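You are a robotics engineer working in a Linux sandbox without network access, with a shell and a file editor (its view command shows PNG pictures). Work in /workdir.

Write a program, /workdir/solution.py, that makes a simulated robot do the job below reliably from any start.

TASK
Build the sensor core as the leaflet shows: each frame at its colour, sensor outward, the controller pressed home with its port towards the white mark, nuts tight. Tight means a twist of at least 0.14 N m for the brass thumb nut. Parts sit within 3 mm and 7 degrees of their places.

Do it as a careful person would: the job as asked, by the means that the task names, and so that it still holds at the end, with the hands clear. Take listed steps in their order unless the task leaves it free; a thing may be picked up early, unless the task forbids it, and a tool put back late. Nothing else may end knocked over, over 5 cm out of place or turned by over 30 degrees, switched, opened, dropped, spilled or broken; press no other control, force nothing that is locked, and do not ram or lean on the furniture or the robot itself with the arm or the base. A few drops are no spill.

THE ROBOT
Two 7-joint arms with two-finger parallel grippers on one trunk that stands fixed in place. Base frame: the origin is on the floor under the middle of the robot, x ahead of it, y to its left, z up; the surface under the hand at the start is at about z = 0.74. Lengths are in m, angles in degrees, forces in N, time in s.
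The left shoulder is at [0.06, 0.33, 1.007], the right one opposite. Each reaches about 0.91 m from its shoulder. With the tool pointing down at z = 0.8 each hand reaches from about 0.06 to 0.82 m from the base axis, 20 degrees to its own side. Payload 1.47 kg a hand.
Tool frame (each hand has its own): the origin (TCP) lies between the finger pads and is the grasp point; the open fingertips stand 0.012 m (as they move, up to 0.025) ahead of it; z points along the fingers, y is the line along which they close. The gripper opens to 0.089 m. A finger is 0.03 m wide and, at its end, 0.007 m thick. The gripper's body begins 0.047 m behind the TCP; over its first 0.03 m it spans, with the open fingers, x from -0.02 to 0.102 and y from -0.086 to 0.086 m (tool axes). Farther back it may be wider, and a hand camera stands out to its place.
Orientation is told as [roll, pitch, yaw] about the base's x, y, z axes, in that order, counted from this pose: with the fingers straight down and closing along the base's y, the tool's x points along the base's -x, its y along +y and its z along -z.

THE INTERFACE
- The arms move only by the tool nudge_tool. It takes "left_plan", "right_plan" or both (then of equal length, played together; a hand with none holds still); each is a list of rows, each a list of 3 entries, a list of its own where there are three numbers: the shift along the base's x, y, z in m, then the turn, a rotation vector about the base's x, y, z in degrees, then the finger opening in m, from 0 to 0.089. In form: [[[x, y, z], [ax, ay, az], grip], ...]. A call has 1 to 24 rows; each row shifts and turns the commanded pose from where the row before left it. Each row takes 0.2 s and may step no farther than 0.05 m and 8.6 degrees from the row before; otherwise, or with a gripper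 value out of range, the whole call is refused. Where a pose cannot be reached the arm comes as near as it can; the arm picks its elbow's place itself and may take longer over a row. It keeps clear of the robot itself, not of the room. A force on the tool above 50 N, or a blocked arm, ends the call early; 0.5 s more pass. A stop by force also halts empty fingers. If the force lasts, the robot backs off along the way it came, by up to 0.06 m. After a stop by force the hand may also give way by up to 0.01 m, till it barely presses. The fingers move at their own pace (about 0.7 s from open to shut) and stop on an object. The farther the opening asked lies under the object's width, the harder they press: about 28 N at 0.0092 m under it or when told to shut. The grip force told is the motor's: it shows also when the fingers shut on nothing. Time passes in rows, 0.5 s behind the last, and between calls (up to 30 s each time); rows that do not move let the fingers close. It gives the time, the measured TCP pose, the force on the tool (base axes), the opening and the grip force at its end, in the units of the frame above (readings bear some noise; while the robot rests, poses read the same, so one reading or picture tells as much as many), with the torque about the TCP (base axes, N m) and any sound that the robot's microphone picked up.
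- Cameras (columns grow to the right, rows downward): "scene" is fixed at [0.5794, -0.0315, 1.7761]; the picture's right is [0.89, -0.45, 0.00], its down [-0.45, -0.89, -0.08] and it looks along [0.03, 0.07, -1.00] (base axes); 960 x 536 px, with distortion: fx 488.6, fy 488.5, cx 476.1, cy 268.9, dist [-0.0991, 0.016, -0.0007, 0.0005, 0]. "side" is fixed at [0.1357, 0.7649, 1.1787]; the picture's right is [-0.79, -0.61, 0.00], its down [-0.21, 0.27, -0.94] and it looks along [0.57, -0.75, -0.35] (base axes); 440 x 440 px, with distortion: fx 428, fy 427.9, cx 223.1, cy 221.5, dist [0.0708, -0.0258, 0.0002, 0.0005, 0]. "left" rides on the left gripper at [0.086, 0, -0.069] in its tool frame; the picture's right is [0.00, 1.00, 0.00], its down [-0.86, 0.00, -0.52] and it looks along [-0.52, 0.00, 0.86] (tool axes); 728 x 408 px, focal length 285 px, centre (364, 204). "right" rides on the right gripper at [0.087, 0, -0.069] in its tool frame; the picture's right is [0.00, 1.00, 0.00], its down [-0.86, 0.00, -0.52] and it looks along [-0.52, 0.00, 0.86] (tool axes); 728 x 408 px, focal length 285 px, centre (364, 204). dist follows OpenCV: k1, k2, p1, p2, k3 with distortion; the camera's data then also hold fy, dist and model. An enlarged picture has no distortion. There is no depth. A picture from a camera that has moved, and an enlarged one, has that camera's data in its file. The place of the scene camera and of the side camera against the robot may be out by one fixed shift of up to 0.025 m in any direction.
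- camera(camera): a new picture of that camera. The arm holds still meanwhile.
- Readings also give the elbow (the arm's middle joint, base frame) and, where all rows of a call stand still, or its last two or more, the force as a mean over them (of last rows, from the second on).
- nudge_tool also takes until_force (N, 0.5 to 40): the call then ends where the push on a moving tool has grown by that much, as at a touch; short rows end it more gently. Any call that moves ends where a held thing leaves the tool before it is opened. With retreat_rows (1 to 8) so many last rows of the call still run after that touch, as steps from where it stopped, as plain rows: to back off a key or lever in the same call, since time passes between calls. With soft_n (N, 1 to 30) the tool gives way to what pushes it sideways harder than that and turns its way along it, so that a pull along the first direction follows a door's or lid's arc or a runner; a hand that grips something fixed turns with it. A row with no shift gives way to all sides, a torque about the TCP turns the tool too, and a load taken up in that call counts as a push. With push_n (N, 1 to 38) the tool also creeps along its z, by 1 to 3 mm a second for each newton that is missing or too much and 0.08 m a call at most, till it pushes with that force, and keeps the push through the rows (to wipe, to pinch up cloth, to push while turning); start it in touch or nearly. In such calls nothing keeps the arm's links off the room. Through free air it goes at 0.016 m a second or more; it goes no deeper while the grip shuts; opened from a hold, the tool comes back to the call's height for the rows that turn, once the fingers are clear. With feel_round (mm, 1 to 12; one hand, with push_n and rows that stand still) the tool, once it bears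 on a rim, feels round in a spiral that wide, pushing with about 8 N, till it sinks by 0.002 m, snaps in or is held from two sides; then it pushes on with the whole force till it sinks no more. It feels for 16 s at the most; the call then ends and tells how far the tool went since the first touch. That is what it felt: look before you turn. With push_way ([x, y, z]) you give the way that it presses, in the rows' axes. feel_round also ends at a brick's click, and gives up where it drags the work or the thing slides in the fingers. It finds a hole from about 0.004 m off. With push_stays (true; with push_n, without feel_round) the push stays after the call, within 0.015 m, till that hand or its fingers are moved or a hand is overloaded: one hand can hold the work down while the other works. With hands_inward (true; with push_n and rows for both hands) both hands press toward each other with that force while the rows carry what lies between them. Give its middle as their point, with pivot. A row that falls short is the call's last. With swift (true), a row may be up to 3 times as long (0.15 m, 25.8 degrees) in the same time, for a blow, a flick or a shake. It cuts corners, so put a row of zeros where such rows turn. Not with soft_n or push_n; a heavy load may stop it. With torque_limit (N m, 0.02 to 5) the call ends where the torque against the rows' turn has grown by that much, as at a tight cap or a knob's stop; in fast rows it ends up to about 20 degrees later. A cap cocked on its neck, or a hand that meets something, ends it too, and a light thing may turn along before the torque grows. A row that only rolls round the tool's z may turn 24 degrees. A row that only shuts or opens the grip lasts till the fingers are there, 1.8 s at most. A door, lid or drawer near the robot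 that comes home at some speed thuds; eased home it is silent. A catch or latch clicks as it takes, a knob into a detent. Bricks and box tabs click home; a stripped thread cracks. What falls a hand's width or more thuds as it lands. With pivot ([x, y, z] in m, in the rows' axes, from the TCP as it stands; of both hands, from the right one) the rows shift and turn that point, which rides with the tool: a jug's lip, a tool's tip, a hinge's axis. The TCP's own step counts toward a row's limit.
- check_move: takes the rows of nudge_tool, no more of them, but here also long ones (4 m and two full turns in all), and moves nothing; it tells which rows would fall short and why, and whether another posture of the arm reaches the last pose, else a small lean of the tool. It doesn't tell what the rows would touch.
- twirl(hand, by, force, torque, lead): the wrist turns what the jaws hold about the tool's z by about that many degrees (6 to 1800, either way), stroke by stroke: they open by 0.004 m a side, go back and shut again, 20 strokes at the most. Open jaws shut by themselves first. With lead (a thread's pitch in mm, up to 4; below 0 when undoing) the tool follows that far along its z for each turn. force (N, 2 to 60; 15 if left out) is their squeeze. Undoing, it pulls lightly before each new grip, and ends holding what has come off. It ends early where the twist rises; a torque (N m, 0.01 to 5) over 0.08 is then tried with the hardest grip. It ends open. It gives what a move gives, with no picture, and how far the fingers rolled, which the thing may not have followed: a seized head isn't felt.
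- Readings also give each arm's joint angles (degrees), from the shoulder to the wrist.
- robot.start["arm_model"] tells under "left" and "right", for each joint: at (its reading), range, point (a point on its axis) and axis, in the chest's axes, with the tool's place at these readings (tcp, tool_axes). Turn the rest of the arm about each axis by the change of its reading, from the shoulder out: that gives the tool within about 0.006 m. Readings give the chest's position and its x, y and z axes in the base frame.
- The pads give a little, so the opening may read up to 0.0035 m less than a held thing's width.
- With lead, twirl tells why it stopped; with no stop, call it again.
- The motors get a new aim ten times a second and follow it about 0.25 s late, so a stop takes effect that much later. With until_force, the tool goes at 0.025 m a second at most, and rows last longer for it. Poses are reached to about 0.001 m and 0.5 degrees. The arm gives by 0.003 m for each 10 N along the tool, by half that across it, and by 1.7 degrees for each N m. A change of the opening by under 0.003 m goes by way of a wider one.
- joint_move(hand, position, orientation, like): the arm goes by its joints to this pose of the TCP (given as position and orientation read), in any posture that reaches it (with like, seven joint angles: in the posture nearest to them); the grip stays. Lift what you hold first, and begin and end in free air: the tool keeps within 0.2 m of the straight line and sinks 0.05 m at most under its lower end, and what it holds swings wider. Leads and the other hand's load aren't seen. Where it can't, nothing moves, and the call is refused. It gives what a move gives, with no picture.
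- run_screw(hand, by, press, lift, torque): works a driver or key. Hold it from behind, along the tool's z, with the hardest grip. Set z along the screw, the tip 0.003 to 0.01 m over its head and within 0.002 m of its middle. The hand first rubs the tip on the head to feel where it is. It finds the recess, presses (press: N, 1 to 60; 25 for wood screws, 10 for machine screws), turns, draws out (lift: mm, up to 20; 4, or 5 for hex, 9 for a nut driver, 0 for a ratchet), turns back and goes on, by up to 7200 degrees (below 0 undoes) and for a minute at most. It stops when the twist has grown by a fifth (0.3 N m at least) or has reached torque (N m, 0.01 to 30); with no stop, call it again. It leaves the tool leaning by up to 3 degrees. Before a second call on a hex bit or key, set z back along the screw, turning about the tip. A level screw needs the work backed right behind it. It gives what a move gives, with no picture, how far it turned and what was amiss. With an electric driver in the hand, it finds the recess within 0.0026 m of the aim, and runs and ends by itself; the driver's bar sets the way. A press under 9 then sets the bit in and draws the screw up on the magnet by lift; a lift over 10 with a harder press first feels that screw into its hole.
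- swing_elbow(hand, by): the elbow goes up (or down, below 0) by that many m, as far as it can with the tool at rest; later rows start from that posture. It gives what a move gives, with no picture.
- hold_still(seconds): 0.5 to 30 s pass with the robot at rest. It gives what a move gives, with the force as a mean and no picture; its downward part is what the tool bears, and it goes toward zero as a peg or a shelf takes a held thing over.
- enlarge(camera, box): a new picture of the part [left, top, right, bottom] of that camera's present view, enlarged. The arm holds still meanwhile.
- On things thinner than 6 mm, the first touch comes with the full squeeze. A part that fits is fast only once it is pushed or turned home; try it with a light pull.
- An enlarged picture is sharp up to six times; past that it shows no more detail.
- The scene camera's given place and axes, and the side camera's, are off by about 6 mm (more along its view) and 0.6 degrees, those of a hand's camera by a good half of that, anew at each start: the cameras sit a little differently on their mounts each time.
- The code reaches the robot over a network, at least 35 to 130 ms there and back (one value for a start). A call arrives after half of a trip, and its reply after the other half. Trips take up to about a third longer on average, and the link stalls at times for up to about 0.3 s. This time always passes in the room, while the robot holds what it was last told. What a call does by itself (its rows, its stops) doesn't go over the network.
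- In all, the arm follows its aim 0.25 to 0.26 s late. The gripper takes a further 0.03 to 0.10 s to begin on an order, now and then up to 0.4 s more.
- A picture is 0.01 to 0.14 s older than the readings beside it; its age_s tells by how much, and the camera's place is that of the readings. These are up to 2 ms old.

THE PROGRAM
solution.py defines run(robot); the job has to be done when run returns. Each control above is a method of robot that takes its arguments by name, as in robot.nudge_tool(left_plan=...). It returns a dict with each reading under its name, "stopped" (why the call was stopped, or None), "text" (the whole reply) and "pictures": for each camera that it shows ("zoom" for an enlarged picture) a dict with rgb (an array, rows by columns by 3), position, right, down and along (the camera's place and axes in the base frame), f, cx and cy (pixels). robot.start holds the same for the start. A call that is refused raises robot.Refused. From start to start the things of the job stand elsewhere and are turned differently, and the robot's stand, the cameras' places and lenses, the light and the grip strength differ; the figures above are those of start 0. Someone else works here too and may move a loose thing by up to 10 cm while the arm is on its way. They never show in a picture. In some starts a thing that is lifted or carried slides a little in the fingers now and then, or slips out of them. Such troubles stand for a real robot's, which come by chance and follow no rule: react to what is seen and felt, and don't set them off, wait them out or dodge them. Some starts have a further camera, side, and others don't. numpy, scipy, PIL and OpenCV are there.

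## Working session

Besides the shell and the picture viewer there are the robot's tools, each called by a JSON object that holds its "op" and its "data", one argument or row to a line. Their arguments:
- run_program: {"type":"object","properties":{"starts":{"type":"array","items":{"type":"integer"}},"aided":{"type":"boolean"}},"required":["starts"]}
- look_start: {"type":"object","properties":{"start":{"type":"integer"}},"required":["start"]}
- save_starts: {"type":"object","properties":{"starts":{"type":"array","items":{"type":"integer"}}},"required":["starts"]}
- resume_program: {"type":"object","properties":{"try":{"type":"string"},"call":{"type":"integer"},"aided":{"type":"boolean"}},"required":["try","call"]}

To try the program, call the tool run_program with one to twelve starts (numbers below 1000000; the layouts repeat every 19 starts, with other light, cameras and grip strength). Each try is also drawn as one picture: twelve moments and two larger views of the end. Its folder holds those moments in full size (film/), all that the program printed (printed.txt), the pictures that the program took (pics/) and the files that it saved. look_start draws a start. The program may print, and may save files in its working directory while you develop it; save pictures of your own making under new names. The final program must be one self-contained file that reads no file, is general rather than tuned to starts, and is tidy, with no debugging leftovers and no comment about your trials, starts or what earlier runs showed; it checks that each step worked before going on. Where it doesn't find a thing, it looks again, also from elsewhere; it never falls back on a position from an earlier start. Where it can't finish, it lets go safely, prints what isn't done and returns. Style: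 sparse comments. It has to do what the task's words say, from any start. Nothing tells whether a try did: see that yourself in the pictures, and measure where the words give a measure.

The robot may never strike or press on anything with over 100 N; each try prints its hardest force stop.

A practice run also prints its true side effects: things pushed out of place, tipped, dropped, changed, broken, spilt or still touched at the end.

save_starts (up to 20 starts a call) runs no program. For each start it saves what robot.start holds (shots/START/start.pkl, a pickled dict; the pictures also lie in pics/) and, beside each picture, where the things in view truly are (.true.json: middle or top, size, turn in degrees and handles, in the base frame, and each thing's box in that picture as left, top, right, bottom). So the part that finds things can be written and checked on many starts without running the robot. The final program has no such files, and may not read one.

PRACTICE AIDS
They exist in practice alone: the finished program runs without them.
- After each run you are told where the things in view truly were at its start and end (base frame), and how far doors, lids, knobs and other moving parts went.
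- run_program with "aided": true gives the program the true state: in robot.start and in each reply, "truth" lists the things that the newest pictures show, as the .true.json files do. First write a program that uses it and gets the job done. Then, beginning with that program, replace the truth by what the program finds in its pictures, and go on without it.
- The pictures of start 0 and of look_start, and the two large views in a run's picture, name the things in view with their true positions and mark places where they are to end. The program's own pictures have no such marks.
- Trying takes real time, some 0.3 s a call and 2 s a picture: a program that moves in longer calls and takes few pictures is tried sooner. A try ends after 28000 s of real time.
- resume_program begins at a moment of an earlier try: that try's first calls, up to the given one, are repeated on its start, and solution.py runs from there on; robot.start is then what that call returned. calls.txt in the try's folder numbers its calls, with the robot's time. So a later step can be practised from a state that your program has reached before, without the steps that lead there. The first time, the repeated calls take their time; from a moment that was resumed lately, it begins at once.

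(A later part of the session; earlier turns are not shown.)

{"op": "run_program", "data": {
  "starts": [35,16,29,21,31,30,5,3,4,0,13,7]
}}

```text
start 35: the program ran to its end; ended at 90 s after 58 calls; force stops 0; side effects: none; picture: runs/023_start35/film.png
truly, at the start (base frame, m): core base middle [0.499, -0.086, 0.793], turned 43.0 degrees; yellow sensor frame middle [0.46, 0.21, 0.786], turned 31.0 degrees; red sensor frame middle [0.483, 0.172, 0.786], turned 31.0 degrees; green sensor frame middle [0.506, 0.135, 0.786], turned 31.0 degrees; blue sensor frame middle [0.529, 0.097, 0.786], turned 31.0 degrees; black corner post middle [0.487, -0.254, 0.79], turned -90.0 degrees; black corner post middle [0.488, -0.302, 0.79], turned -90.0 degrees; black corner post middle [0.488, -0.35, 0.79], turned -90.0 degrees; black corner post middle [0.489, -0.398, 0.79], turned -90.0 degrees; orange battery pack middle [0.637, -0.012, 0.748], turned 172.0 degrees; drive motor middle [0.678, -0.163, 0.753], turned 142.0 degrees; green deck board middle [0.685, -0.309, 0.755], turned -96.0 degrees; top frame middle [0.693, 0.239, 0.755], turned 177.0 degrees; brass thumb nut middle [0.58, -0.287, 0.746], turned -108.0 degrees; brass thumb nut middle [0.436, -0.303, 0.754], turned -90.0 degrees; brass thumb nut middle [0.591, -0.337, 0.746], turned 36.0 degrees
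truly, at the end (base frame, m): core base middle [0.499, -0.086, 0.793], turned 43.0 degrees; yellow sensor frame middle [0.46, 0.21, 0.786], turned 31.0 degrees; red sensor frame middle [0.483, 0.172, 0.786], turned 31.0 degrees; green sensor frame middle [0.506, 0.135, 0.786], turned 31.0 degrees; blue sensor frame middle [0.529, 0.097, 0.786], turned 31.0 degrees; black corner post middle [0.487, -0.254, 0.79], turned -90.0 degrees; black corner post middle [0.488, -0.302, 0.79], turned -90.0 degrees; black corner post middle [0.488, -0.35, 0.79], turned -90.0 degrees; black corner post middle [0.489, -0.398, 0.79], turned -90.0 degrees; orange battery pack middle [0.637, -0.012, 0.748], turned 172.0 degrees; drive motor middle [0.678, -0.163, 0.753], turned 142.0 degrees; green deck board middle [0.685, -0.309, 0.755], turned -96.0 degrees; top frame middle [0.693, 0.239, 0.755], turned 177.0 degrees; brass thumb nut middle [0.58, -0.287, 0.746], turned -108.0 degrees; brass thumb nut middle [0.436, -0.303, 0.754], turned -90.0 degrees; brass thumb nut middle [0.591, -0.337, 0.746], turned 36.0 degrees
CRASH KeyError(6)

start 16: the program ran to its end; ended at 1051 s after 656 calls; force stops 0; side effects: none; picture: runs/023_start16/film.png
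truly, at the start (base frame, m): core base middle [0.499, -0.086, 0.793], turned 43.0 degrees; yellow sensor frame middle [0.46, 0.21, 0.786], turned 31.0 degrees; red sensor frame middle [0.483, 0.172, 0.786], turned 31.0 degrees; green sensor frame middle [0.506, 0.135, 0.786], turned 31.0 degrees; blue sensor frame middle [0.529, 0.097, 0.786], turned 31.0 degrees; black corner post middle [0.487, -0.254, 0.79], turned -90.0 degrees; black corner post middle [0.488, -0.302, 0.79], turned -90.0 degrees; black corner post middle [0.488, -0.35, 0.79], turned -90.0 degrees; black corner post middle [0.489, -0.398, 0.79], turned -90.0 degrees; orange battery pack middle [0.637, -0.012, 0.748], turned 172.0 degrees; drive motor middle [0.678, -0.163, 0.753], turned 142.0 degrees; green deck board middle [0.685, -0.309, 0.755], turned -96.0 degrees; top frame middle [0.693, 0.239, 0.755], turned 177.0 degrees; brass thumb nut middle [0.58, -0.287, 0.746], turned -108.0 degrees; brass thumb nut middle [0.436, -0.303, 0.754], turned -90.0 degrees; brass thumb nut middle [0.591, -0.337, 0.746], turned 36.0 degrees
truly, at the end (base frame, m): core base middle [0.481, -0.043, 0.793], turned 41.0 degrees; yellow sensor frame middle [0.46, 0.21, 0.786], turned 31.0 degrees; red sensor frame middle [0.483, 0.172, 0.786], turned 31.0 degrees; green sensor frame middle [0.506, 0.135, 0.786], turned 31.0 degrees; blue sensor frame middle [0.529, 0.097, 0.786], turned 31.0 degrees; black corner post middle [0.486, 0.023, 0.79], turned 41.0 degrees; black corner post middle [0.415, -0.038, 0.79], turned 41.0 degrees; black corner post middle [0.476, -0.109, 0.79], turned 41.0 degrees; black corner post middle [0.547, -0.048, 0.79], turned 40.0 degrees; orange battery pack middle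 [0.637, -0.012, 0.748], turned 172.0 degrees; drive motor middle [0.678, -0.163, 0.753], turned 142.0 degrees; green deck board middle [0.685, -0.309, 0.755], turned -96.0 degrees; top frame middle [0.481, -0.043, 0.847], turned 131.0 degrees; brass thumb nut middle [0.486, 0.023, 0.841], turned 9.0 degrees; brass thumb nut middle [0.436, -0.302, 0.754], turned -90.0 degrees; brass thumb nut middle [0.494, -0.011, 0.837], turned -136.0 degrees
Trying again: the base is no longer where it was.
Stopped: out of real time.
Not done: nut

start 29: the program ran to its end; ended at 732 s after 508 calls; force stops 0; side effects: none; picture: runs/023_start29/film.png
truly, at the start (base frame, m): core base middle [0.569, 0.068, 0.793], turned 176.0 degrees; yellow sensor frame middle [0.452, 0.384, 0.786], turned 9.0 degrees; red sensor frame middle [0.459, 0.341, 0.786], turned 9.0 degrees; green sensor frame middle [0.466, 0.297, 0.786], turned 9.0 degrees; blue sensor frame middle [0.473, 0.254, 0.786], turned 9.0 degrees; black corner post middle [0.586, -0.108, 0.79], turned -99.0 degrees; black corner post middle [0.579, -0.155, 0.79], turned -99.0 degrees; black corner post middle [0.571, -0.203, 0.79], turned -99.0 degrees; black corner post middle [0.564, -0.25, 0.79], turned -99.0 degrees; orange battery pack middle [0.752, -0.255, 0.748], turned 147.0 degrees; drive motor middle [0.445, 0.11, 0.753], turned -175.0 degrees; green deck board middle [0.695, -0.128, 0.755], turned -120.0 degrees; top frame middle [0.661, 0.263, 0.755], turned -46.0 degrees; brass thumb nut middle [0.415, -0.109, 0.746], turned 84.0 degrees; brass thumb nut middle [0.415, -0.049, 0.746], turned -73.0 degrees; brass thumb nut middle [0.52, -0.195, 0.754], turned -99.0 degrees
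truly, at the end (base frame, m): core base middle [0.55, 0.05, 0.793], turned -139.0 degrees; yellow sensor frame middle [0.452, 0.384, 0.786], turned 9.0 degrees; red sensor frame middle [0.459, 0.341, 0.786], turned 9.0 degrees; green sensor frame middle [0.582, 0.012, 0.79], turned 41.0 degrees; blue sensor frame middle [0.587, 0.082, 0.79], turned 131.0 degrees; black corner post middle [0.545, -0.017, 0.79], turned -140.0 degrees; black corner post middle [0.616, 0.045, 0.79], turned -139.0 degrees; black corner post middle [0.555, 0.116, 0.79], turned -140.0 degrees; black corner post middle [0.484, 0.055, 0.79], turned -139.0 degrees; orange battery pack middle [0.752, -0.255, 0.748], turned 147.0 degrees; drive motor middle [0.442, 0.11, 0.753], turned -175.0 degrees; green deck board middle [0.695, -0.128, 0.755], turned -120.0 degrees; top frame middle [0.661, 0.263, 0.755], turned -46.0 degrees; brass thumb nut middle [0.415, -0.109, 0.746], turned 84.0 degrees; brass thumb nut middle [0.415, -0.049, 0.746], turned -73.0 degrees; brass thumb nut middle [0.52, -0.195, 0.754], turned -99.0 degrees
Trying again: the blue frame slipped out of the fingers.
Trying again: the green frame slipped out of the fingers.
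The sensor core is built.

start 21: the program ran to its end; ended at 1033 s after 564 calls; force stops 0; side effects: none; picture: runs/023_start21/film.png
truly, at the start (base frame, m): core base middle [0.541, 0.1, 0.793], turned -38.0 degrees; yellow sensor frame middle [0.496, 0.357, 0.786], turned -1.0 degrees; red sensor frame middle [0.495, 0.313, 0.786], turned -1.0 degrees; green sensor frame middle [0.494, 0.269, 0.786], turned -1.0 degrees; blue sensor frame middle [0.493, 0.225, 0.786], turned -1.0 degrees; black corner post middle [0.61, -0.098, 0.79], turned -89.0 degrees; black corner post middle [0.611, -0.146, 0.79], turned -89.0 degrees; black corner post middle [0.612, -0.194, 0.79], turned -89.0 degrees; black corner post middle [0.613, -0.242, 0.79], turned -89.0 degrees; orange battery pack middle [0.736, 0.08, 0.748], turned -20.0 degrees; drive motor middle [0.708, -0.085, 0.753], turned -171.0 degrees; green deck board middle [0.739, -0.168, 0.755], turned -62.0 degrees; top frame middle [0.732, 0.359, 0.755], turned 79.0 degrees; brass thumb nut middle [0.473, -0.061, 0.746], turned 61.0 degrees; brass thumb nut middle [0.512, -0.176, 0.746], turned -66.0 degrees; brass thumb nut middle [0.493, -0.241, 0.746], turned -93.0 degrees
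truly, at the end (base frame, m): core base middle [0.529, 0.07, 0.793], turned -55.0 degrees; yellow sensor frame middle [0.496, 0.357, 0.786], turned -1.0 degrees; red sensor frame middle [0.495, 0.313, 0.786], turned -1.0 degrees; green sensor frame middle [0.494, 0.269, 0.786], turned -1.0 degrees; blue sensor frame middle [0.493, 0.225, 0.786], turned -1.0 degrees; black corner post middle [0.595, 0.059, 0.79], turned -145.0 degrees; black corner post middle [0.541, 0.136, 0.79], turned 35.0 degrees; black corner post middle [0.464, 0.081, 0.79], turned -144.0 degrees; black corner post middle [0.518, 0.005, 0.79], turned 35.0 degrees; orange battery pack middle [0.736, 0.08, 0.748], turned -20.0 degrees; drive motor middle [0.708, -0.085, 0.753], turned -171.0 degrees; green deck board middle [0.739, -0.168, 0.755], turned -62.0 degrees; top frame middle [0.529, 0.07, 0.847], turned -55.0 degrees; brass thumb nut middle [0.473, -0.061, 0.746], turned 61.0 degrees; brass thumb nut middle [0.512, -0.176, 0.746], turned -66.0 degrees; brass thumb nut middle [0.493, -0.241, 0.746], turned -93.0 degrees
Trying again: the fingers did not close on the nut.
CRASH Lost('out of real time')

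start 31: the program ran to its end; ended at 1046 s after 575 calls; force stops 0; side effects: none; picture: runs/023_start31/film.png
truly, at the start (base frame, m): core base middle [0.602, 0.02, 0.793], turned -87.0 degrees; yellow sensor frame middle [0.488, 0.343, 0.786], turned 21.0 degrees; red sensor frame middle [0.504, 0.302, 0.786], turned 21.0 degrees; green sensor frame middle [0.52, 0.261, 0.786], turned 21.0 degrees; blue sensor frame middle [0.536, 0.22, 0.786], turned 21.0 degrees; black corner post middle [0.611, -0.153, 0.79], turned -90.0 degrees; black corner post middle [0.611, -0.201, 0.79], turned -90.0 degrees; black corner post middle [0.611, -0.249, 0.79], turned -90.0 degrees; black corner post middle [0.611, -0.297, 0.79], turned -90.0 degrees; orange battery pack middle [0.466, -0.025, 0.748], turned 172.0 degrees; drive motor middle [0.707, -0.136, 0.753], turned -64.0 degrees; green deck board middle [0.761, -0.231, 0.755], turned -101.0 degrees; top frame middle [0.718, 0.252, 0.755], turned -110.0 degrees; brass thumb nut middle [0.376, -0.091, 0.746], turned 37.0 degrees; brass thumb nut middle [0.529, -0.241, 0.75], turned -128.0 degrees; brass thumb nut middle [0.499, -0.16, 0.746], turned 59.0 degrees
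truly, at the end (base frame, m): core base middle [0.501, 0.08, 0.793], turned -102.0 degrees; yellow sensor frame middle [0.488, 0.343, 0.786], turned 21.0 degrees; red sensor frame middle [0.504, 0.302, 0.786], turned 21.0 degrees; green sensor frame middle [0.52, 0.261, 0.786], turned 21.0 degrees; blue sensor frame middle [0.536, 0.22, 0.786], turned 21.0 degrees; black corner post middle [0.537, 0.024, 0.79], turned -102.0 degrees; black corner post middle [0.557, 0.116, 0.79], turned -103.0 degrees; black corner post middle [0.465, 0.136, 0.79], turned -103.0 degrees; black corner post middle [0.445, 0.044, 0.79], turned -103.0 degrees; orange battery pack middle [0.466, -0.025, 0.748], turned 172.0 degrees; drive motor middle [0.707, -0.136, 0.753], turned -64.0 degrees; green deck board middle [0.761, -0.231, 0.755], turned -101.0 degrees; top frame middle [0.514, 0.057, 0.805], turned -103.0 degrees; brass thumb nut middle [0.376, -0.091, 0.746], turned 37.0 degrees; brass thumb nut middle [0.529, -0.241, 0.75], turned -128.0 degrees; brass thumb nut middle [0.499, -0.16, 0.746], turned 59.0 degrees
Trying again: the post slipped out of the fingers.
Trying again: the top frame slipped out of the fingers.
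Trying again: the top frame is nowhere to be seen.
Trying again: the top frame is nowhere to be seen.
Stopped: the top frame is nowhere to be seen.
Not done: top frame, nut

start 30: the program ran to its end; ended at 92 s after 59 calls; force stops 0; side effects: none; picture: runs/023_start30/film.png
truly, at the start (base frame, m): core base middle [0.424, 0.057, 0.793], turned -80.0 degrees; yellow sensor frame middle [0.521, 0.362, 0.786], turned -11.0 degrees; red sensor frame middle [0.513, 0.318, 0.786], turned -11.0 degrees; green sensor frame middle [0.504, 0.275, 0.786], turned -11.0 degrees; blue sensor frame middle [0.496, 0.232, 0.786], turned -11.0 degrees; black corner post middle [0.534, -0.149, 0.79], turned -111.0 degrees; black corner post middle [0.517, -0.194, 0.79], turned -111.0 degrees; black corner post middle [0.5, -0.238, 0.79], turned -111.0 degrees; black corner post middle [0.483, -0.283, 0.79], turned -111.0 degrees; orange battery pack middle [0.742, -0.209, 0.748], turned -101.0 degrees; drive motor middle [0.604, -0.026, 0.753], turned -169.0 degrees; green deck board middle [0.616, -0.24, 0.755], turned -109.0 degrees; top frame middle [0.694, 0.213, 0.755], turned 100.0 degrees; brass thumb nut middle [0.595, -0.122, 0.746], turned 178.0 degrees; brass thumb nut middle [0.471, -0.157, 0.754], turned -7.0 degrees; brass thumb nut middle [0.452, -0.22, 0.754], turned -111.0 degrees
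truly, at the end (base frame, m): core base middle [0.424, 0.057, 0.793], turned -80.0 degrees; yellow sensor frame middle [0.521, 0.362, 0.786], turned -11.0 degrees; red sensor frame middle [0.513, 0.318, 0.786], turned -11.0 degrees; green sensor frame middle [0.504, 0.275, 0.786], turned -11.0 degrees; blue sensor frame middle [0.496, 0.232, 0.786], turned -11.0 degrees; black corner post middle [0.534, -0.149, 0.79], turned -111.0 degrees; black corner post middle [0.517, -0.194, 0.79], turned -111.0 degrees; black corner post middle [0.5, -0.238, 0.79], turned -111.0 degrees; black corner post middle [0.483, -0.283, 0.79], turned -111.0 degrees; orange battery pack middle [0.742, -0.209, 0.748], turned -101.0 degrees; drive motor middle [0.604, -0.026, 0.753], turned -169.0 degrees; green deck board middle [0.616, -0.24, 0.755], turned -109.0 degrees; top frame middle [0.694, 0.213, 0.755], turned 100.0 degrees; brass thumb nut middle [0.595, -0.122, 0.746], turned 178.0 degrees; brass thumb nut middle [0.471, -0.157, 0.754], turned -7.0 degrees; brass thumb nut middle [0.452, -0.22, 0.754], turned -111.0 degrees
CRASH KeyError(9)

start 5: the program ran to its end; ended at 569 s after 298 calls; force stops 0; side effects: none; picture: runs/023_start5/film.png
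truly, at the start (base frame, m): core base middle [0.408, 0.136, 0.793], turned 65.0 degrees; yellow sensor frame middle [0.451, 0.419, 0.786], turned 21.0 degrees; red sensor frame middle [0.466, 0.378, 0.786], turned 21.0 degrees; green sensor frame middle [0.482, 0.337, 0.786], turned 21.0 degrees; blue sensor frame middle [0.497, 0.296, 0.786], turned 21.0 degrees; black corner post middle [0.527, -0.068, 0.79], turned -96.0 degrees; black corner post middle [0.522, -0.116, 0.79], turned -96.0 degrees; black corner post middle [0.517, -0.164, 0.79], turned -96.0 degrees; black corner post middle [0.511, -0.211, 0.79], turned -96.0 degrees; orange battery pack middle [0.698, -0.026, 0.748], turned 131.0 degrees; drive motor middle [0.737, 0.21, 0.753], turned 159.0 degrees; green deck board middle [0.681, -0.143, 0.755], turned -115.0 degrees; top frame middle [0.669, 0.361, 0.755], turned 7.0 degrees; brass thumb nut middle [0.707, 0.149, 0.746], turned -18.0 degrees; brass thumb nut middle [0.539, 0.002, 0.746], turned -46.0 degrees; brass thumb nut middle [0.462, -0.084, 0.754], turned -53.0 degrees
truly, at the end (base frame, m): core base middle [0.411, 0.145, 0.793], turned 36.0 degrees; yellow sensor frame middle [0.451, 0.419, 0.786], turned 21.0 degrees; red sensor frame middle [0.466, 0.378, 0.786], turned 21.0 degrees; green sensor frame middle [0.482, 0.337, 0.786], turned 21.0 degrees; blue sensor frame middle [0.497, 0.296, 0.786], turned 21.0 degrees; black corner post middle [0.527, -0.068, 0.79], turned -96.0 degrees; black corner post middle [0.522, -0.116, 0.79], turned -96.0 degrees; black corner post middle [0.517, -0.164, 0.79], turned -96.0 degrees; black corner post middle [0.511, -0.211, 0.79], turned -96.0 degrees; orange battery pack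 middle [0.392, 0.215, 0.761], turned -47.0 degrees; drive motor middle [0.737, 0.21, 0.753], turned 159.0 degrees; green deck board middle [0.681, -0.143, 0.755], turned -115.0 degrees; top frame middle [0.669, 0.361, 0.755], turned 7.0 degrees; brass thumb nut middle [0.707, 0.149, 0.746], turned -18.0 degrees; brass thumb nut middle [0.539, 0.002, 0.746], turned -46.0 degrees; brass thumb nut middle [0.462, -0.084, 0.754], turned -53.0 degrees
Trying again: the battery slipped out of the fingers.
Trying again: the fingers met something beside the battery.
Trying again: the fingers met something beside the battery.
Trying again: the fingers met something beside the battery.
Trying again: the fingers met something beside the battery.
Trying again: the fingers met something beside the battery.
Trying again: the fingers met something beside the battery.
Trying again: the fingers met something beside the battery.
Trying again: the fingers met something beside the battery.
Trying again: the fingers met something beside the battery.
Trying again: the fingers met something beside the battery.
Trying again: the fingers met something beside the battery.
Stopped: trying again did not help.
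Not done: battery, motor, deck, controller

start 3: the program ran to its end; ended at 871 s after 510 calls; force stops 0; side effects: none; picture: runs/023_start3/film.png
truly, at the start (base frame, m): core base middle [0.423, 0.124, 0.793], turned -79.0 degrees; yellow sensor frame middle [0.512, 0.404, 0.786], turned -2.0 degrees; red sensor frame middle [0.51, 0.36, 0.786], turned -2.0 degrees; green sensor frame middle [0.508, 0.316, 0.786], turned -2.0 degrees; blue sensor frame middle [0.507, 0.272, 0.786], turned -2.0 degrees; black corner post middle [0.581, -0.089, 0.79], turned -93.0 degrees; black corner post middle [0.578, -0.137, 0.79], turned -93.0 degrees; black corner post middle [0.576, -0.185, 0.79], turned -93.0 degrees; black corner post middle [0.574, -0.233, 0.79], turned -93.0 degrees; orange battery pack middle [0.481, -0.004, 0.748], turned -117.0 degrees; drive motor middle [0.557, 0.072, 0.753], turned -57.0 degrees; green deck board middle [0.732, -0.13, 0.755], turned -86.0 degrees; top frame middle [0.64, 0.347, 0.755], turned -91.0 degrees; brass thumb nut middle [0.421, -0.112, 0.746], turned -81.0 degrees; brass thumb nut middle [0.357, -0.077, 0.746], turned 173.0 degrees; brass thumb nut middle [0.416, -0.329, 0.746], turned -73.0 degrees
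truly, at the end (base frame, m): core base middle [0.423, 0.124, 0.793], turned -79.0 degrees; yellow sensor frame middle [0.512, 0.404, 0.786], turned -2.0 degrees; red sensor frame middle [0.51, 0.36, 0.786], turned -2.0 degrees; green sensor frame middle [0.508, 0.316, 0.786], turned -2.0 degrees; blue sensor frame middle [0.507, 0.272, 0.786], turned -2.0 degrees; black corner post middle [0.581, -0.089, 0.79], turned -93.0 degrees; black corner post middle [0.578, -0.137, 0.79], turned -93.0 degrees; black corner post middle [0.576, -0.185, 0.79], turned -93.0 degrees; black corner post middle [0.574, -0.233, 0.79], turned -93.0 degrees; orange battery pack middle [0.404, 0.12, 0.756], turned -78.0 degrees; drive motor middle [0.443, 0.128, 0.761], turned -78.0 degrees; green deck board middle [0.423, 0.125, 0.785], turned -79.0 degrees; top frame middle [0.64, 0.347, 0.755], turned -91.0 degrees; brass thumb nut middle [0.421, -0.112, 0.746], turned -81.0 degrees; brass thumb nut middle [0.357, -0.077, 0.746], turned 173.0 degrees; brass thumb nut middle [0.416, -0.329, 0.746], turned -73.0 degrees
Trying again: the controller slipped out of the fingers.
Trying again: the controller slipped out of the fingers.
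Trying again: the fingers did not close on the controller.
Stopped: trying again did not help.
Not done: controller, post, post

start 4: the program ran to its end; ended at 718 s after 482 calls; force stops 0; side effects: none; picture: runs/023_start4/film.png
truly, at the start (base frame, m): core base middle [0.484, 0.067, 0.793], turned -154.0 degrees; yellow sensor frame middle [0.586, 0.351, 0.786], turned -28.0 degrees; red sensor frame middle [0.565, 0.312, 0.786], turned -28.0 degrees; green sensor frame middle [0.544, 0.274, 0.786], turned -28.0 degrees; blue sensor frame middle [0.523, 0.235, 0.786], turned -28.0 degrees; black corner post middle [0.619, -0.077, 0.79], turned -89.0 degrees; black corner post middle [0.621, -0.125, 0.79], turned -89.0 degrees; black corner post middle [0.622, -0.173, 0.79], turned -89.0 degrees; black corner post middle [0.623, -0.221, 0.79], turned -89.0 degrees; orange battery pack middle [0.697, -0.28, 0.748], turned -177.0 degrees; drive motor middle [0.695, 0.213, 0.753], turned 177.0 degrees; green deck board middle [0.755, -0.1, 0.755], turned -62.0 degrees; top frame middle [0.724, 0.31, 0.755], turned -96.0 degrees; brass thumb nut middle [0.413, -0.105, 0.746], turned -119.0 degrees; brass thumb nut middle [0.471, -0.197, 0.746], turned -129.0 degrees; brass thumb nut middle [0.539, -0.184, 0.75], turned 34.0 degrees
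truly, at the end (base frame, m): core base middle [0.485, 0.067, 0.793], turned -154.0 degrees; yellow sensor frame middle [0.586, 0.352, 0.786], turned -28.0 degrees; red sensor frame middle [0.566, 0.313, 0.786], turned -28.0 degrees; green sensor frame middle [0.506, 0.022, 0.79], turned -154.0 degrees; blue sensor frame middle [0.383, 0.001, 0.743], turned -169.0 degrees; black corner post middle [0.463, 0.004, 0.79], turned -154.0 degrees; black corner post middle [0.547, 0.045, 0.79], turned -153.0 degrees; black corner post middle [0.506, 0.13, 0.79], turned -151.0 degrees; black corner post middle [0.422, 0.089, 0.79], turned -154.0 degrees; orange battery pack middle [0.697, -0.28, 0.748], turned -177.0 degrees; drive motor middle [0.695, 0.213, 0.753], turned 177.0 degrees; green deck board middle [0.755, -0.1, 0.755], turned -62.0 degrees; top frame middle [0.724, 0.31, 0.755], turned -96.0 degrees; brass thumb nut middle [0.413, -0.105, 0.746], turned -119.0 degrees; brass thumb nut middle [0.471, -0.197, 0.746], turned -129.0 degrees; brass thumb nut middle [0.539, -0.185, 0.75], turned 33.0 degrees
Trying again: the blue frame slipped out of the fingers.
Trying again: the green frame slipped out of the fingers.
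The sensor core is built.

start 0: the program ran to its end; ended at 1074 s after 492 calls; force stops 0; side effects: none; picture: runs/023_start0/film.png
truly, at the start (base frame, m): core base middle [0.623, 0.12, 0.793], turned -177.0 degrees; yellow sensor frame middle [0.586, 0.371, 0.786], turned 11.0 degrees; red sensor frame middle [0.594, 0.328, 0.786], turned 11.0 degrees; green sensor frame middle [0.603, 0.285, 0.786], turned 11.0 degrees; blue sensor frame middle [0.611, 0.241, 0.786], turned 11.0 degrees; black corner post middle [0.661, -0.103, 0.79], turned -90.0 degrees; black corner post middle [0.661, -0.151, 0.79], turned -90.0 degrees; black corner post middle [0.661, -0.199, 0.79], turned -90.0 degrees; black corner post middle [0.661, -0.247, 0.79], turned -90.0 degrees; orange battery pack middle [0.654, -0.01, 0.748], turned -163.0 degrees; drive motor middle [0.766, 0.435, 0.753], turned 158.0 degrees; green deck board middle [0.772, -0.171, 0.755], turned -90.0 degrees; top frame middle [0.778, 0.292, 0.755], turned 82.0 degrees; brass thumb nut middle [0.422, -0.032, 0.746], turned 149.0 degrees; brass thumb nut middle [0.469, -0.079, 0.746], turned -30.0 degrees; brass thumb nut middle [0.578, -0.23, 0.75], turned 151.0 degrees
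truly, at the end (base frame, m): core base middle [0.511, 0.082, 0.793], turned -178.0 degrees; yellow sensor frame middle [0.586, 0.371, 0.786], turned 11.0 degrees; red sensor frame middle [0.594, 0.328, 0.786], turned 11.0 degrees; green sensor frame middle [0.603, 0.285, 0.786], turned 11.0 degrees; blue sensor frame middle [0.55, 0.142, 0.781], turned 4.0 degrees; black corner post middle [0.466, 0.033, 0.79], turned 92.0 degrees; black corner post middle [0.559, 0.037, 0.79], turned -88.0 degrees; black corner post middle [0.556, 0.13, 0.79], turned 91.0 degrees; black corner post middle [0.462, 0.127, 0.79], turned 2.0 degrees; orange battery pack middle [0.654, -0.01, 0.748], turned -163.0 degrees; drive motor middle [0.766, 0.435, 0.753], turned 158.0 degrees; green deck board middle [0.772, -0.171, 0.755], turned -90.0 degrees; top frame middle [0.778, 0.292, 0.755], turned 82.0 degrees; brass thumb nut middle [0.422, -0.032, 0.746], turned 149.0 degrees; brass thumb nut middle [0.469, -0.079, 0.746], turned -30.0 degrees; brass thumb nut middle [0.578, -0.23, 0.75], turned 150.0 degrees
Trying again: the blue frame slipped out of the fingers.
Trying again: the blue frame slipped out of the fingers.
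Trying again: the blue frame slipped out of the fingers.
Trying again: the blue frame cannot be gripped where it lies.
Trying again: the blue frame cannot be gripped where it lies.
Trying again: the blue frame cannot be gripped where it lies.
Trying again: the blue frame cannot be gripped where it lies.
Trying again: the blue frame cannot be gripped where it lies.
Trying again: the blue frame cannot be gripped where it lies.
Trying again: the blue frame cannot be gripped where it lies.
Trying again: the blue frame cannot be gripped where it lies.
Trying again: the blue frame cannot be gripped where it lies.
Stopped: trying again did not help.
Not done: blue frame, green frame

start 13: the program ran to its end; ended at 812 s after 535 calls; force stops 0; side effects: none; picture: runs/023_start13/film.png
truly, at the start (base frame, m): core base middle [0.497, 0.036, 0.793], turned -132.0 degrees; yellow sensor frame middle [0.497, 0.362, 0.786], turned 6.0 degrees; red sensor frame middle [0.501, 0.318, 0.786], turned 6.0 degrees; green sensor frame middle [0.506, 0.275, 0.786], turned 6.0 degrees; blue sensor frame middle [0.51, 0.231, 0.786], turned 6.0 degrees; black corner post middle [0.579, -0.123, 0.79], turned -86.0 degrees; black corner post middle [0.582, -0.171, 0.79], turned -86.0 degrees; black corner post middle [0.586, -0.219, 0.79], turned -86.0 degrees; black corner post middle [0.59, -0.267, 0.79], turned -86.0 degrees; orange battery pack middle [0.663, -0.34, 0.748], turned -48.0 degrees; drive motor middle [0.708, -0.096, 0.753], turned 21.0 degrees; green deck board middle [0.698, -0.208, 0.755], turned -106.0 degrees; top frame middle [0.64, 0.274, 0.755], turned -85.0 degrees; brass thumb nut middle [0.358, -0.012, 0.746], turned -58.0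 degrees; brass thumb nut middle [0.454, -0.151, 0.746], turned 73.0 degrees; brass thumb nut middle [0.545, -0.204, 0.754], turned -73.0 degrees
truly, at the end (base frame, m): core base middle [0.496, 0.035, 0.793], turned -131.0 degrees; yellow sensor frame middle [0.496, 0.363, 0.786], turned 6.0 degrees; red sensor frame middle [0.501, 0.318, 0.786], turned 6.0 degrees; green sensor frame middle [0.533, 0.003, 0.79], turned 49.0 degrees; blue sensor frame middle [0.528, 0.073, 0.79], turned -41.0 degrees; black corner post middle [0.501, -0.031, 0.79], turned -131.0 degrees; black corner post middle [0.563, 0.04, 0.79], turned -42.0 degrees; black corner post middle [0.492, 0.102, 0.79], turned -41.0 degrees; black corner post middle [0.43, 0.03, 0.79], turned -42.0 degrees; orange battery pack middle [0.663, -0.34, 0.748], turned -48.0 degrees; drive motor middle [0.708, -0.096, 0.753], turned 21.0 degrees; green deck board middle [0.698, -0.208, 0.755], turned -106.0 degrees; top frame middle [0.64, 0.274, 0.755], turned -85.0 degrees; brass thumb nut middle [0.358, -0.012, 0.746], turned -58.0 degrees; brass thumb nut middle [0.454, -0.151, 0.746], turned 73.0 degrees; brass thumb nut middle [0.546, -0.204, 0.754], turned -73.0 degrees
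Trying again: the blue frame slipped out of the fingers.
Trying again: the green frame slipped out of the fingers.
The sensor core is built.

start 7: the program ran to its end; ended at 937 s after 523 calls; force stops 0; side effects: none; picture: runs/023_start7/film.png
truly, at the start (base frame, m): core base middle [0.686, 0.015, 0.793], turned -106.0 degrees; yellow sensor frame middle [0.554, 0.268, 0.786], turned 2.0 degrees; red sensor frame middle [0.555, 0.224, 0.786], turned 2.0 degrees; green sensor frame middle [0.556, 0.18, 0.786], turned 2.0 degrees; blue sensor frame middle [0.558, 0.136, 0.786], turned 2.0 degrees; black corner post middle [0.661, -0.203, 0.79], turned -90.0 degrees; black corner post middle [0.661, -0.251, 0.79], turned -90.0 degrees; black corner post middle [0.661, -0.299, 0.79], turned -90.0 degrees; black corner post middle [0.661, -0.347, 0.79], turned -90.0 degrees; orange battery pack middle [0.596, -0.46, 0.748], turned -93.0 degrees; drive motor middle [0.757, -0.17, 0.753], turned 83.0 degrees; green deck board middle [0.817, -0.283, 0.755], turned -68.0 degrees; top frame middle [0.735, 0.246, 0.755], turned -115.0 degrees; brass thumb nut middle [0.565, -0.114, 0.746], turned 7.0 degrees; brass thumb nut middle [0.479, -0.125, 0.746], turned 173.0 degrees; brass thumb nut middle [0.589, -0.258, 0.754], turned -109.0 degrees
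truly, at the end (base frame, m): core base middle [0.571, 0.002, 0.793], turned -106.0 degrees; yellow sensor frame middle [0.554, 0.268, 0.786], turned 2.0 degrees; red sensor frame middle [0.555, 0.224, 0.786], turned 2.0 degrees; green sensor frame middle [0.556, 0.18, 0.786], turned 2.0 degrees; blue sensor frame middle [0.558, 0.136, 0.786], turned 2.0 degrees; black corner post middle [0.603, -0.056, 0.79], turned -22.0 degrees; black corner post middle [0.629, 0.034, 0.79], turned -107.0 degrees; black corner post middle [0.539, 0.06, 0.79], turned -17.0 degrees; black corner post middle [0.513, -0.03, 0.79], turned -107.0 degrees; orange battery pack middle [0.596, -0.46, 0.748], turned -93.0 degrees; drive motor middle [0.757, -0.17, 0.753], turned 83.0 degrees; green deck board middle [0.817, -0.283, 0.755], turned -68.0 degrees; top frame middle [0.572, 0.002, 0.847], turned -16.0 degrees; brass thumb nut middle [0.565, -0.114, 0.746], turned 7.0 degrees; brass thumb nut middle [0.479, -0.125, 0.746], turned 173.0 degrees; brass thumb nut middle [0.589, -0.258, 0.754], turned -109.0 degrees
Trying again: the top frame slipped out of the fingers.
Trying again: the nut slipped out of the fingers.
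The sensor core is built.
```

```bash
cd /workdir; for s in 16 21; do echo "== $s"; grep -h "EXP\|TROUBLE\|scenario\|==== step nut\|gripped" runs/023_start$s/log.txt | tail -n +6 | cut -c1-250; done
```

```text
== 16
417 #309 gripped 21.8 [1.2 -0.70 0.60]
450 #338 [real 1105 cpu 54] ==== step nut
489 #364 gripped 21.2 [0.20 0.10 0.30]
566 #386 EXP twirl (500.3,-18.8,868.0|-137.6 t179.4) 900 
626 #389 EXP twirl (499.5,-17.6,861.9|-138.2 t179.6) 900 
649 #410 EXP roll dz 0 gap 21.5 grip [20.1] f [0.00 2.2 -0.20] [0.10 2.8 -0.50] tq [0.00 0.03 -0.02 0.00 0.04 0.02] hold [-0.01 0.02 0.00 0.00 -0.06 -0.01] turned -0.000175
668 #423 EXP limit 0.12 3 turned -71.7 tq 0.02 [-0.01 0.04 0.04] None
707 #430 EXP twirl (508.6,-13.3,862.8|-135.6 t179.9) 360 it turns too hard, or the strokes slip, at about 0.15 N m
721 #443 EXP limit 0.15 3 turned 0 tq 0 [0.00 0.00 0.02] None
747 #464 EXP roll dz 0 gap 21.4 grip [19.8] f [1.8 3.1 1.00] [0.00 2.2 0.10] tq [0.10 0.20 -0.08 0.07 0.05 0.01] hold [0.03 -0.02 0.01 0.01 0.01 0.00] turned -72.4
770 #485 EXP roll dz -2 gap 0 grip [16.0] f [0.70 -1.5 1.00] [0.80 -0.20 0.00] tq [0.01 -0.02 0.02 0.02 -0.02 -0.01] hold [-0.01 0.01 0.00 0.00 -0.01 0.01] turned -72
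792 #506 EXP roll dz 2 gap 0 grip [16.6] f [0.90 -0.70 0.00] [-0.10 0.00 0.70] tq [0.00 0.01 -0.02 -0.01 0.01 -0.02] hold [0.00 0.02 -0.01 -0.01 0.02 0.00] turned -72.1
810 #519 EXP limit 0.15 3 turned -71.8 tq -0.03 [-0.04 0.02 0.00] None
828 #532 EXP limit 0.18 3 turned -72.1 tq 0 [-0.03 0.02 -0.03] None
846 #545 EXP limit 0.22 3 turned -72.3 tq -0.03 [0.01 -0.01 -0.01] None
864 #558 EXP limit 0.3 3 turned -72.1 tq 0.03 [-0.05 0.00 -0.01] None
880 #571 EXP limit 0.18 8 turned -132 tq 0 [-0.04 0.01 -0.02] None
888 #579 TROUBLE the base is no longer where it was
968 #616 gripped 22 [0.20 -0.30 0.50]
1035 #649 EXP twirl (481.5,8.3,874.1|-66.5 t177.6) 155 the grip shut on nothing
== 21
379 #266 gripped 18.1 [-0.40 0.40 0.60]
453 #321 gripped 22.2 [0.20 -0.30 1.3]
488 #350 [real 1152 cpu 57] ==== step nut
523 #372 gripped 0.2 [0.10 0.10 1.00]
523 #372 TROUBLE the fingers did not close on the nut
559 #393 gripped 21.3 [0.20 0.90 -0.30]
636 #416 EXP twirl (596.7,60.5,869.6|-128.1 t179.1) 900 
696 #420 EXP twirl (597.0,60.5,863.2|-128.4 t179.6) 900 
721 #438 EXP roll dz 0 gap 21.3 grip [27.7] f [0.90 0.10 0.50] [2.7 -2.4 -0.80] tq [0.00 0.01 -0.01 0.00 0.02 -0.02] hold [0.06 0.00 0.01 0.01 0.02 0.04] turned -71.7
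736 #447 EXP limit 0.12 3 turned -71.9 tq -0.02 [0.01 -0.06 0.04] None
816 #452 EXP twirl (596.7,61.3,863.9|-16.1 t180.0) 569 
880 #455 EXP twirl (596.7,59.7,864.7|-77.8 t179.9) 422 
896 #465 EXP limit 0.15 3 turned -15.3 tq -0.03 [-0.02 0.03 0.01] stopped in row 6 (right hand): the torque grew by the amount asked; the commanded pose is now the measured one
914 #481 EXP roll dz 0 gap 21.5 grip [28.0] f [1.9 0.20 0.40] [2.3 -3.4 -0.40] tq [0.11 0.03 0.23 0.17 0.12 0.10] hold [0.09 0.10 0.09 0.09 0.07 0.06] turned -71.5
935 #499 EXP roll dz -2 gap 21.5 grip [28.0] f [-3.2 -0.50 0.70] [1.7 -3.8 1.6] tq [0.11 0.08 0.19 0.15 0.09 0.10] hold [0.05 0.01 0.07 0.08 0.02 0.01] turned -71.8
954 #515 EXP roll dz 2 gap 21.8 grip [28.0] f [-1.9 0.90 0.30] [1.5 -4.2 0.80] tq [0.06 0.04 0.14 0.16 0.08 0.12] hold [0.05 0.05 0.06 0.02 0.03 0.12] turned -72.1
967 #523 EXP limit 0.15 3 turned -19.3 tq -0.08 [-0.03 -0.06 -0.03] stopped in row 8 (right hand): the torque grew by the amount asked; the commanded pose is now the measured one
978 #532 EXP limit 0.18 3 turned -20.8 tq -0.05 [-0.03 -0.03 -0.05] stopped in row 8 (right hand): the torque grew by the amount asked; the commanded pose is now the measured one
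995 #540 EXP limit 0.22 3 turned -72 tq 0.05 [0.06 0.09 0.09] None
1010 #548 EXP limit 0.3 3 turned -71.8 tq 0.09 [0.07 0.03 0.02] None
1024 #555 EXP limit 0.18 8 turned -102 tq 0.02 [0.02 -0.02 0.02] stopped in row 14 (right hand): the torque grew by the amount asked; the commanded pose is now the measured one
```

```bash
cd /workdir && cat pz2.py | head -20; python3 pz2.py 023_start16 386 394 | cut -c1-230; python3 pz2.py 023_start16 411 452 | cut -c1-230
```

```text
import sys, ast
run, a, b = sys.argv[1], int(sys.argv[2]), int(sys.argv[3])
for line in open(f"runs/{run}/poses.txt"):
    n, k, r, kw = eval(line, {"array": lambda x: x, "np": __import__("numpy")})
    if a <= n <= b:
        h = "left" if "left_plan" in kw or kw.get("hand") == "left" else "right"
        plan = kw.get(h + "_plan")
        s = ""
        if plan: s = f"rows {len(plan)} sum {[round(sum(p[0][i] for p in plan)*1e3,1) for i in range(3)]} grip {plan[-1][2]*1e3:.1f} " + str({k: v for k, v in kw.items() if 'plan' not in k})
        print(n, k, h, r["time"], [round(v*1e3,1) for v in r[h+"_position"]], r[h+"_orientation"], "F", r[h+"_ft_force"], "gap", round(r[h+"_finger_gap"]*1e3,1), s, (r["stopped"] or "")[:20])
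386 twirl right 566.3 [500.3, -18.8, 868.0] [0.0, 0.6, 42.4] F [0.9, 0.3, -0.3] gap 32.3  
387 nudge_tool right 567.6 [500.3, -18.7, 868.0] [0.0, 0.6, 42.4] F [-0.5, -0.7, -0.1] gap 35.6 rows 1 sum [0.0, 0.0, 0.0] grip 34.0 {} 
388 nudge_tool right 568.6 [501.3, -18.5, 863.6] [0.0, 0.0, 42.5] F [0.2, -0.6, 0.8] gap 33.9 rows 1 sum [1.0, -0.2, -3.1] grip 34.0 {} 
389 twirl right 626.5 [499.5, -17.6, 861.9] [0.4, 0.0, 41.8] F [-0.2, 0.2, 0.4] gap 32.5  
390 nudge_tool right 627.9 [499.5, -17.6, 861.9] [0.4, 0.0, 41.8] F [-0.5, -0.1, -0.8] gap 34.7 rows 1 sum [0.0, 0.0, 0.0] grip 34.0 {} 
391 nudge_tool right 630.7 [500.2, -20.9, 863.2] [0.5, 0.2, -4.4] F [0.2, 0.7, 0.0] gap 34.7 rows 19 sum [2.0, -1.3, 2.2] grip 34.0 {} 
392 nudge_tool right 632.2 [498.7, -19.5, 862.3] [0.5, 0.2, -4.4] F [-0.5, -0.4, -0.5] gap 34.7 rows 1 sum [1.1, 1.6, 0.7] grip 34.0 {} 
393 nudge_tool right 633.0 [498.7, -19.4, 862.4] [0.5, 0.2, -4.4] F [-0.3, 0.5, -0.2] gap 34.7 rows 1 sum [2.3, 0.4, 1.5] grip 34.0 {} 
394 nudge_tool right 633.9 [498.7, -19.5, 862.4] [0.5, 0.2, -4.4] F [-0.1, 0.0, -0.3] gap 34.7 rows 1 sum [2.3, 0.4, 1.4] grip 34.0 {} 
411 nudge_tool right 649.7 [498.9, -19.2, 862.2] [0.5, 0.7, -4.3] F [0.4, 0.1, -0.1] gap 33.6 rows 1 sum [0.0, 0.0, 0.0] grip 34.0 {} 
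412 nudge_tool right 653.1 [489.6, -24.6, 860.0] [0.0, -1.7, 97.4] F [5.6, -2.3, 8.3] gap 35.6 rows 14 sum [-12.4, -3.7, -7.7] grip 34.0 {} 
413 nudge_tool right 654.2 [493.5, -19.7, 860.1] [-0.8, -1.6, 102.2] F [0.0, -0.4, 1.1] gap 33.7 rows 1 sum [9.5, 4.5, 3.3] grip 34.0 {} stopped in row 1 (ri
414 nudge_tool right 655.1 [499.0, -18.9, 863.9] [-2.4, -0.1, 107.1] F [-0.5, 0.7, -0.2] gap 33.7 rows 1 sum [6.4, 0.6, 3.2] grip 34.0 {} 
415 nudge_tool right 655.9 [501.6, -18.0, 863.4] [-2.0, 2.3, 112.4] F [-0.3, -0.3, -0.4] gap 33.7 rows 1 sum [2.0, -0.0, 0.2] grip 34.0 {} 
416 nudge_tool right 656.7 [502.3, -18.8, 864.0] [0.8, 3.7, 117.5] F [-0.3, 0.2, 1.1] gap 33.7 rows 1 sum [-0.1, -0.8, 0.6] grip 34.0 {} 
417 nudge_tool right 657.5 [501.0, -18.6, 864.2] [4.5, 1.8, 122.8] F [0.8, 0.5, -0.3] gap 33.7 rows 1 sum [-0.6, -0.1, 0.1] grip 34.0 {} 
418 nudge_tool right 658.3 [501.5, -18.5, 864.2] [4.6, -3.4, 127.8] F [0.0, 0.2, -0.7] gap 33.7 rows 1 sum [0.4, -0.3, -0.1] grip 34.0 {} 
419 nudge_tool right 659.3 [501.6, -19.4, 864.2] [4.7, -3.5, 127.6] F [-0.5, -2.2, 0.6] gap 22.0 rows 1 sum [0.0, 0.0, 0.0] grip 0.0 {} 
420 nudge_tool right 664.7 [500.5, -18.4, 864.3] [4.4, -3.4, 55.9] F [-1.3, 2.7, -0.2] gap 22.0 rows 24 sum [0.0, 0.0, 0.0] grip 0.0 {'torque_limit': 0.12} 
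421 hold_still right 665.8 [500.5, -18.4, 864.3] [4.4, -3.4, 55.9] F [-1.1, 3.0, 0.3] gap 22.0  
422 hold_still right 666.9 [500.5, -18.4, 864.3] [4.4, -3.4, 55.9] F [-1.3, 2.2, 0.0] gap 22.0  
423 hold_still right 668.0 [500.5, -18.4, 864.3] [4.4, -3.4, 55.9] F [-0.9, 2.4, -0.6] gap 22.0  
424 nudge_tool right 669.0 [500.6, -19.4, 864.2] [4.4, -3.4, 55.9] F [0.4, 0.5, 0.7] gap 33.6 rows 1 sum [0.0, 0.0, 0.0] grip 34.0 {} 
425 nudge_tool right 669.8 [501.5, -19.1, 864.6] [1.2, -0.9, 56.0] F [-0.1, 1.1, 0.0] gap 33.6 rows 1 sum [0.7, 0.4, -0.1] grip 34.0 {} 
426 nudge_tool right 670.5 [501.1, -19.2, 863.4] [0.3, 0.1, 56.0] F [0.0, 0.4, -0.2] gap 33.6 rows 1 sum [0.0, 0.1, -0.4] grip 34.0 {} 
427 nudge_tool right 671.4 [501.0, -19.4, 863.3] [-0.1, -0.3, 56.0] F [-1.2, 0.2, -0.1] gap 33.6 rows 1 sum [0.3, 0.2, 0.6] grip 34.0 {} 
428 nudge_tool right 672.1 [502.5, -18.9, 864.6] [-0.1, -0.3, 56.0] F [0.8, -0.3, 0.0] gap 33.6 rows 1 sum [0.4, 0.4, 0.7] grip 34.0 {} 
429 nudge_tool right 673.0 [501.7, -19.0, 863.5] [-0.1, -0.3, 56.0] F [-0.3, 0.2, 0.3] gap 33.6 rows 1 sum [-0.8, -0.0, -0.4] grip 34.0 {} 
430 twirl right 707.2 [508.6, -13.3, 862.8] [0.1, 0.0, 44.4] F [0.4, 0.5, -0.2] gap 32.8  it turns too hard, o
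431 nudge_tool right 708.5 [508.6, -13.3, 862.8] [0.1, 0.0, 44.4] F [0.7, 0.0, 0.0] gap 33.8 rows 1 sum [0.0, 0.0, 0.0] grip 34.0 {} 
432 nudge_tool right 710.8 [506.1, -16.1, 863.7] [0.0, 0.0, -3.7] F [-0.7, 0.7, 1.1] gap 33.8 rows 19 sum [-7.1, -5.6, 1.3] grip 34.0 {} 
433 nudge_tool right 711.5 [506.1, -16.0, 863.8] [0.1, 0.1, -3.6] F [-0.5, 0.5, -0.6] gap 33.8 rows 1 sum [-3.7, -2.3, 0.3] grip 34.0 {} 
434 nudge_tool right 712.4 [506.1, -16.0, 863.8] [0.1, 0.1, -3.6] F [-0.8, -0.6, 0.3] gap 33.8 rows 1 sum [-3.7, -2.4, 0.3] grip 34.0 {} 
435 nudge_tool right 713.2 [506.1, -16.0, 863.8] [0.1, 0.1, -3.6] F [0.0, 0.7, 0.0] gap 33.8 rows 1 sum [-3.7, -2.4, 0.3] grip 34.0 {} 
436 nudge_tool right 714.0 [506.1, -16.0, 863.8] [0.1, 0.1, -3.6] F [0.3, 0.5, 0.3] gap 33.8 rows 1 sum [-3.7, -2.4, 0.3] grip 34.0 {} 
437 nudge_tool right 714.8 [506.1, -16.0, 863.8] [0.1, 0.1, -3.6] F [-0.2, -0.3, 0.4] gap 33.8 rows 1 sum [-3.7, -2.4, 0.3] grip 34.0 {} 
438 nudge_tool right 715.6 [506.1, -16.0, 863.8] [0.1, 0.1, -3.6] F [0.4, -0.7, -0.1] gap 33.8 rows 1 sum [-3.7, -2.4, 0.3] grip 34.0 {} 
439 nudge_tool right 716.6 [506.1, -14.2, 864.1] [0.2, 0.1, -3.4] F [0.2, 3.6, -0.4] gap 21.5 rows 1 sum [0.0, 0.0, 0.0] grip 0.0 {} 
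440 nudge_tool right 717.4 [506.1, -14.2, 864.1] [0.2, 0.1, -3.4] F [1.0, 3.0, 0.5] gap 21.5 rows 24 sum [0.0, 0.0, 0.0] grip 0.0 {'torque_limit': 0.15} 
441 hold_still right 718.5 [506.1, -14.2, 864.1] [0.2, 0.1, -3.4] F [-0.6, 4.2, 0.2] gap 21.5  
442 hold_still right 719.6 [506.1, -14.3, 864.1] [0.2, 0.1, -3.4] F [0.3, 3.2, 0.4] gap 21.5  
443 hold_still right 720.7 [506.1, -14.3, 864.1] [0.2, 0.1, -3.4] F [0.2, 3.0, -0.1] gap 21.5  
444 nudge_tool right 721.7 [506.4, -16.3, 864.1] [0.2, 0.1, -3.9] F [0.5, 0.2, -0.3] gap 33.5 rows 1 sum [0.0, 0.0, 0.0] grip 34.0 {} 
445 nudge_tool right 725.1 [528.3, -1.0, 862.8] [0.4, -0.1, 98.7] F [-3.4, 1.0, 0.0] gap 34.7 rows 14 sum [22.0, 14.0, -1.6] grip 34.0 {} 
446 nudge_tool right 726.1 [509.6, -15.4, 864.9] [-0.6, -0.7, 103.7] F [4.2, 1.9, 1.2] gap 34.4 rows 2 sum [-21.4, -14.4, 1.1] grip 34.0 {} 
447 nudge_tool right 726.9 [503.2, -18.3, 864.3] [-0.9, 0.1, 108.8] F [3.7, 2.0, 2.6] gap 34.4 rows 1 sum [-6.5, -2.8, -0.6] grip 34.0 {} 
448 nudge_tool right 727.8 [502.0, -18.9, 864.2] [-0.6, 1.3, 113.4] F [2.7, 1.3, 0.8] gap 34.4 rows 1 sum [-1.3, -0.5, -0.1] grip 34.0 {} 
449 nudge_tool right 728.6 [500.7, -19.0, 864.4] [1.2, 1.5, 118.6] F [3.1, 2.6, 2.1] gap 34.8 rows 1 sum [-0.4, -0.0, -0.1] grip 34.0 {} 
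450 nudge_tool right 729.4 [502.1, -19.5, 863.7] [2.0, -0.3, 123.2] F [2.5, 0.8, 0.5] gap 34.7 rows 1 sum [0.7, 0.0, -0.2] grip 34.0 {} 
451 nudge_tool right 730.2 [500.5, -19.4, 863.5] [0.9, -1.8, 128.2] F [2.0, 1.3, -0.8] gap 33.8 rows 1 sum [-0.5, 0.4, 0.3] grip 34.0 {} 
452 nudge_tool right 731.4 [500.5, -17.4, 863.5] [0.8, -1.8, 128.8] F [1.8, 3.1, 1.0] gap 21.5 rows 1 sum [0.0, 0.0, 0.0] grip 0.0 {} 
```

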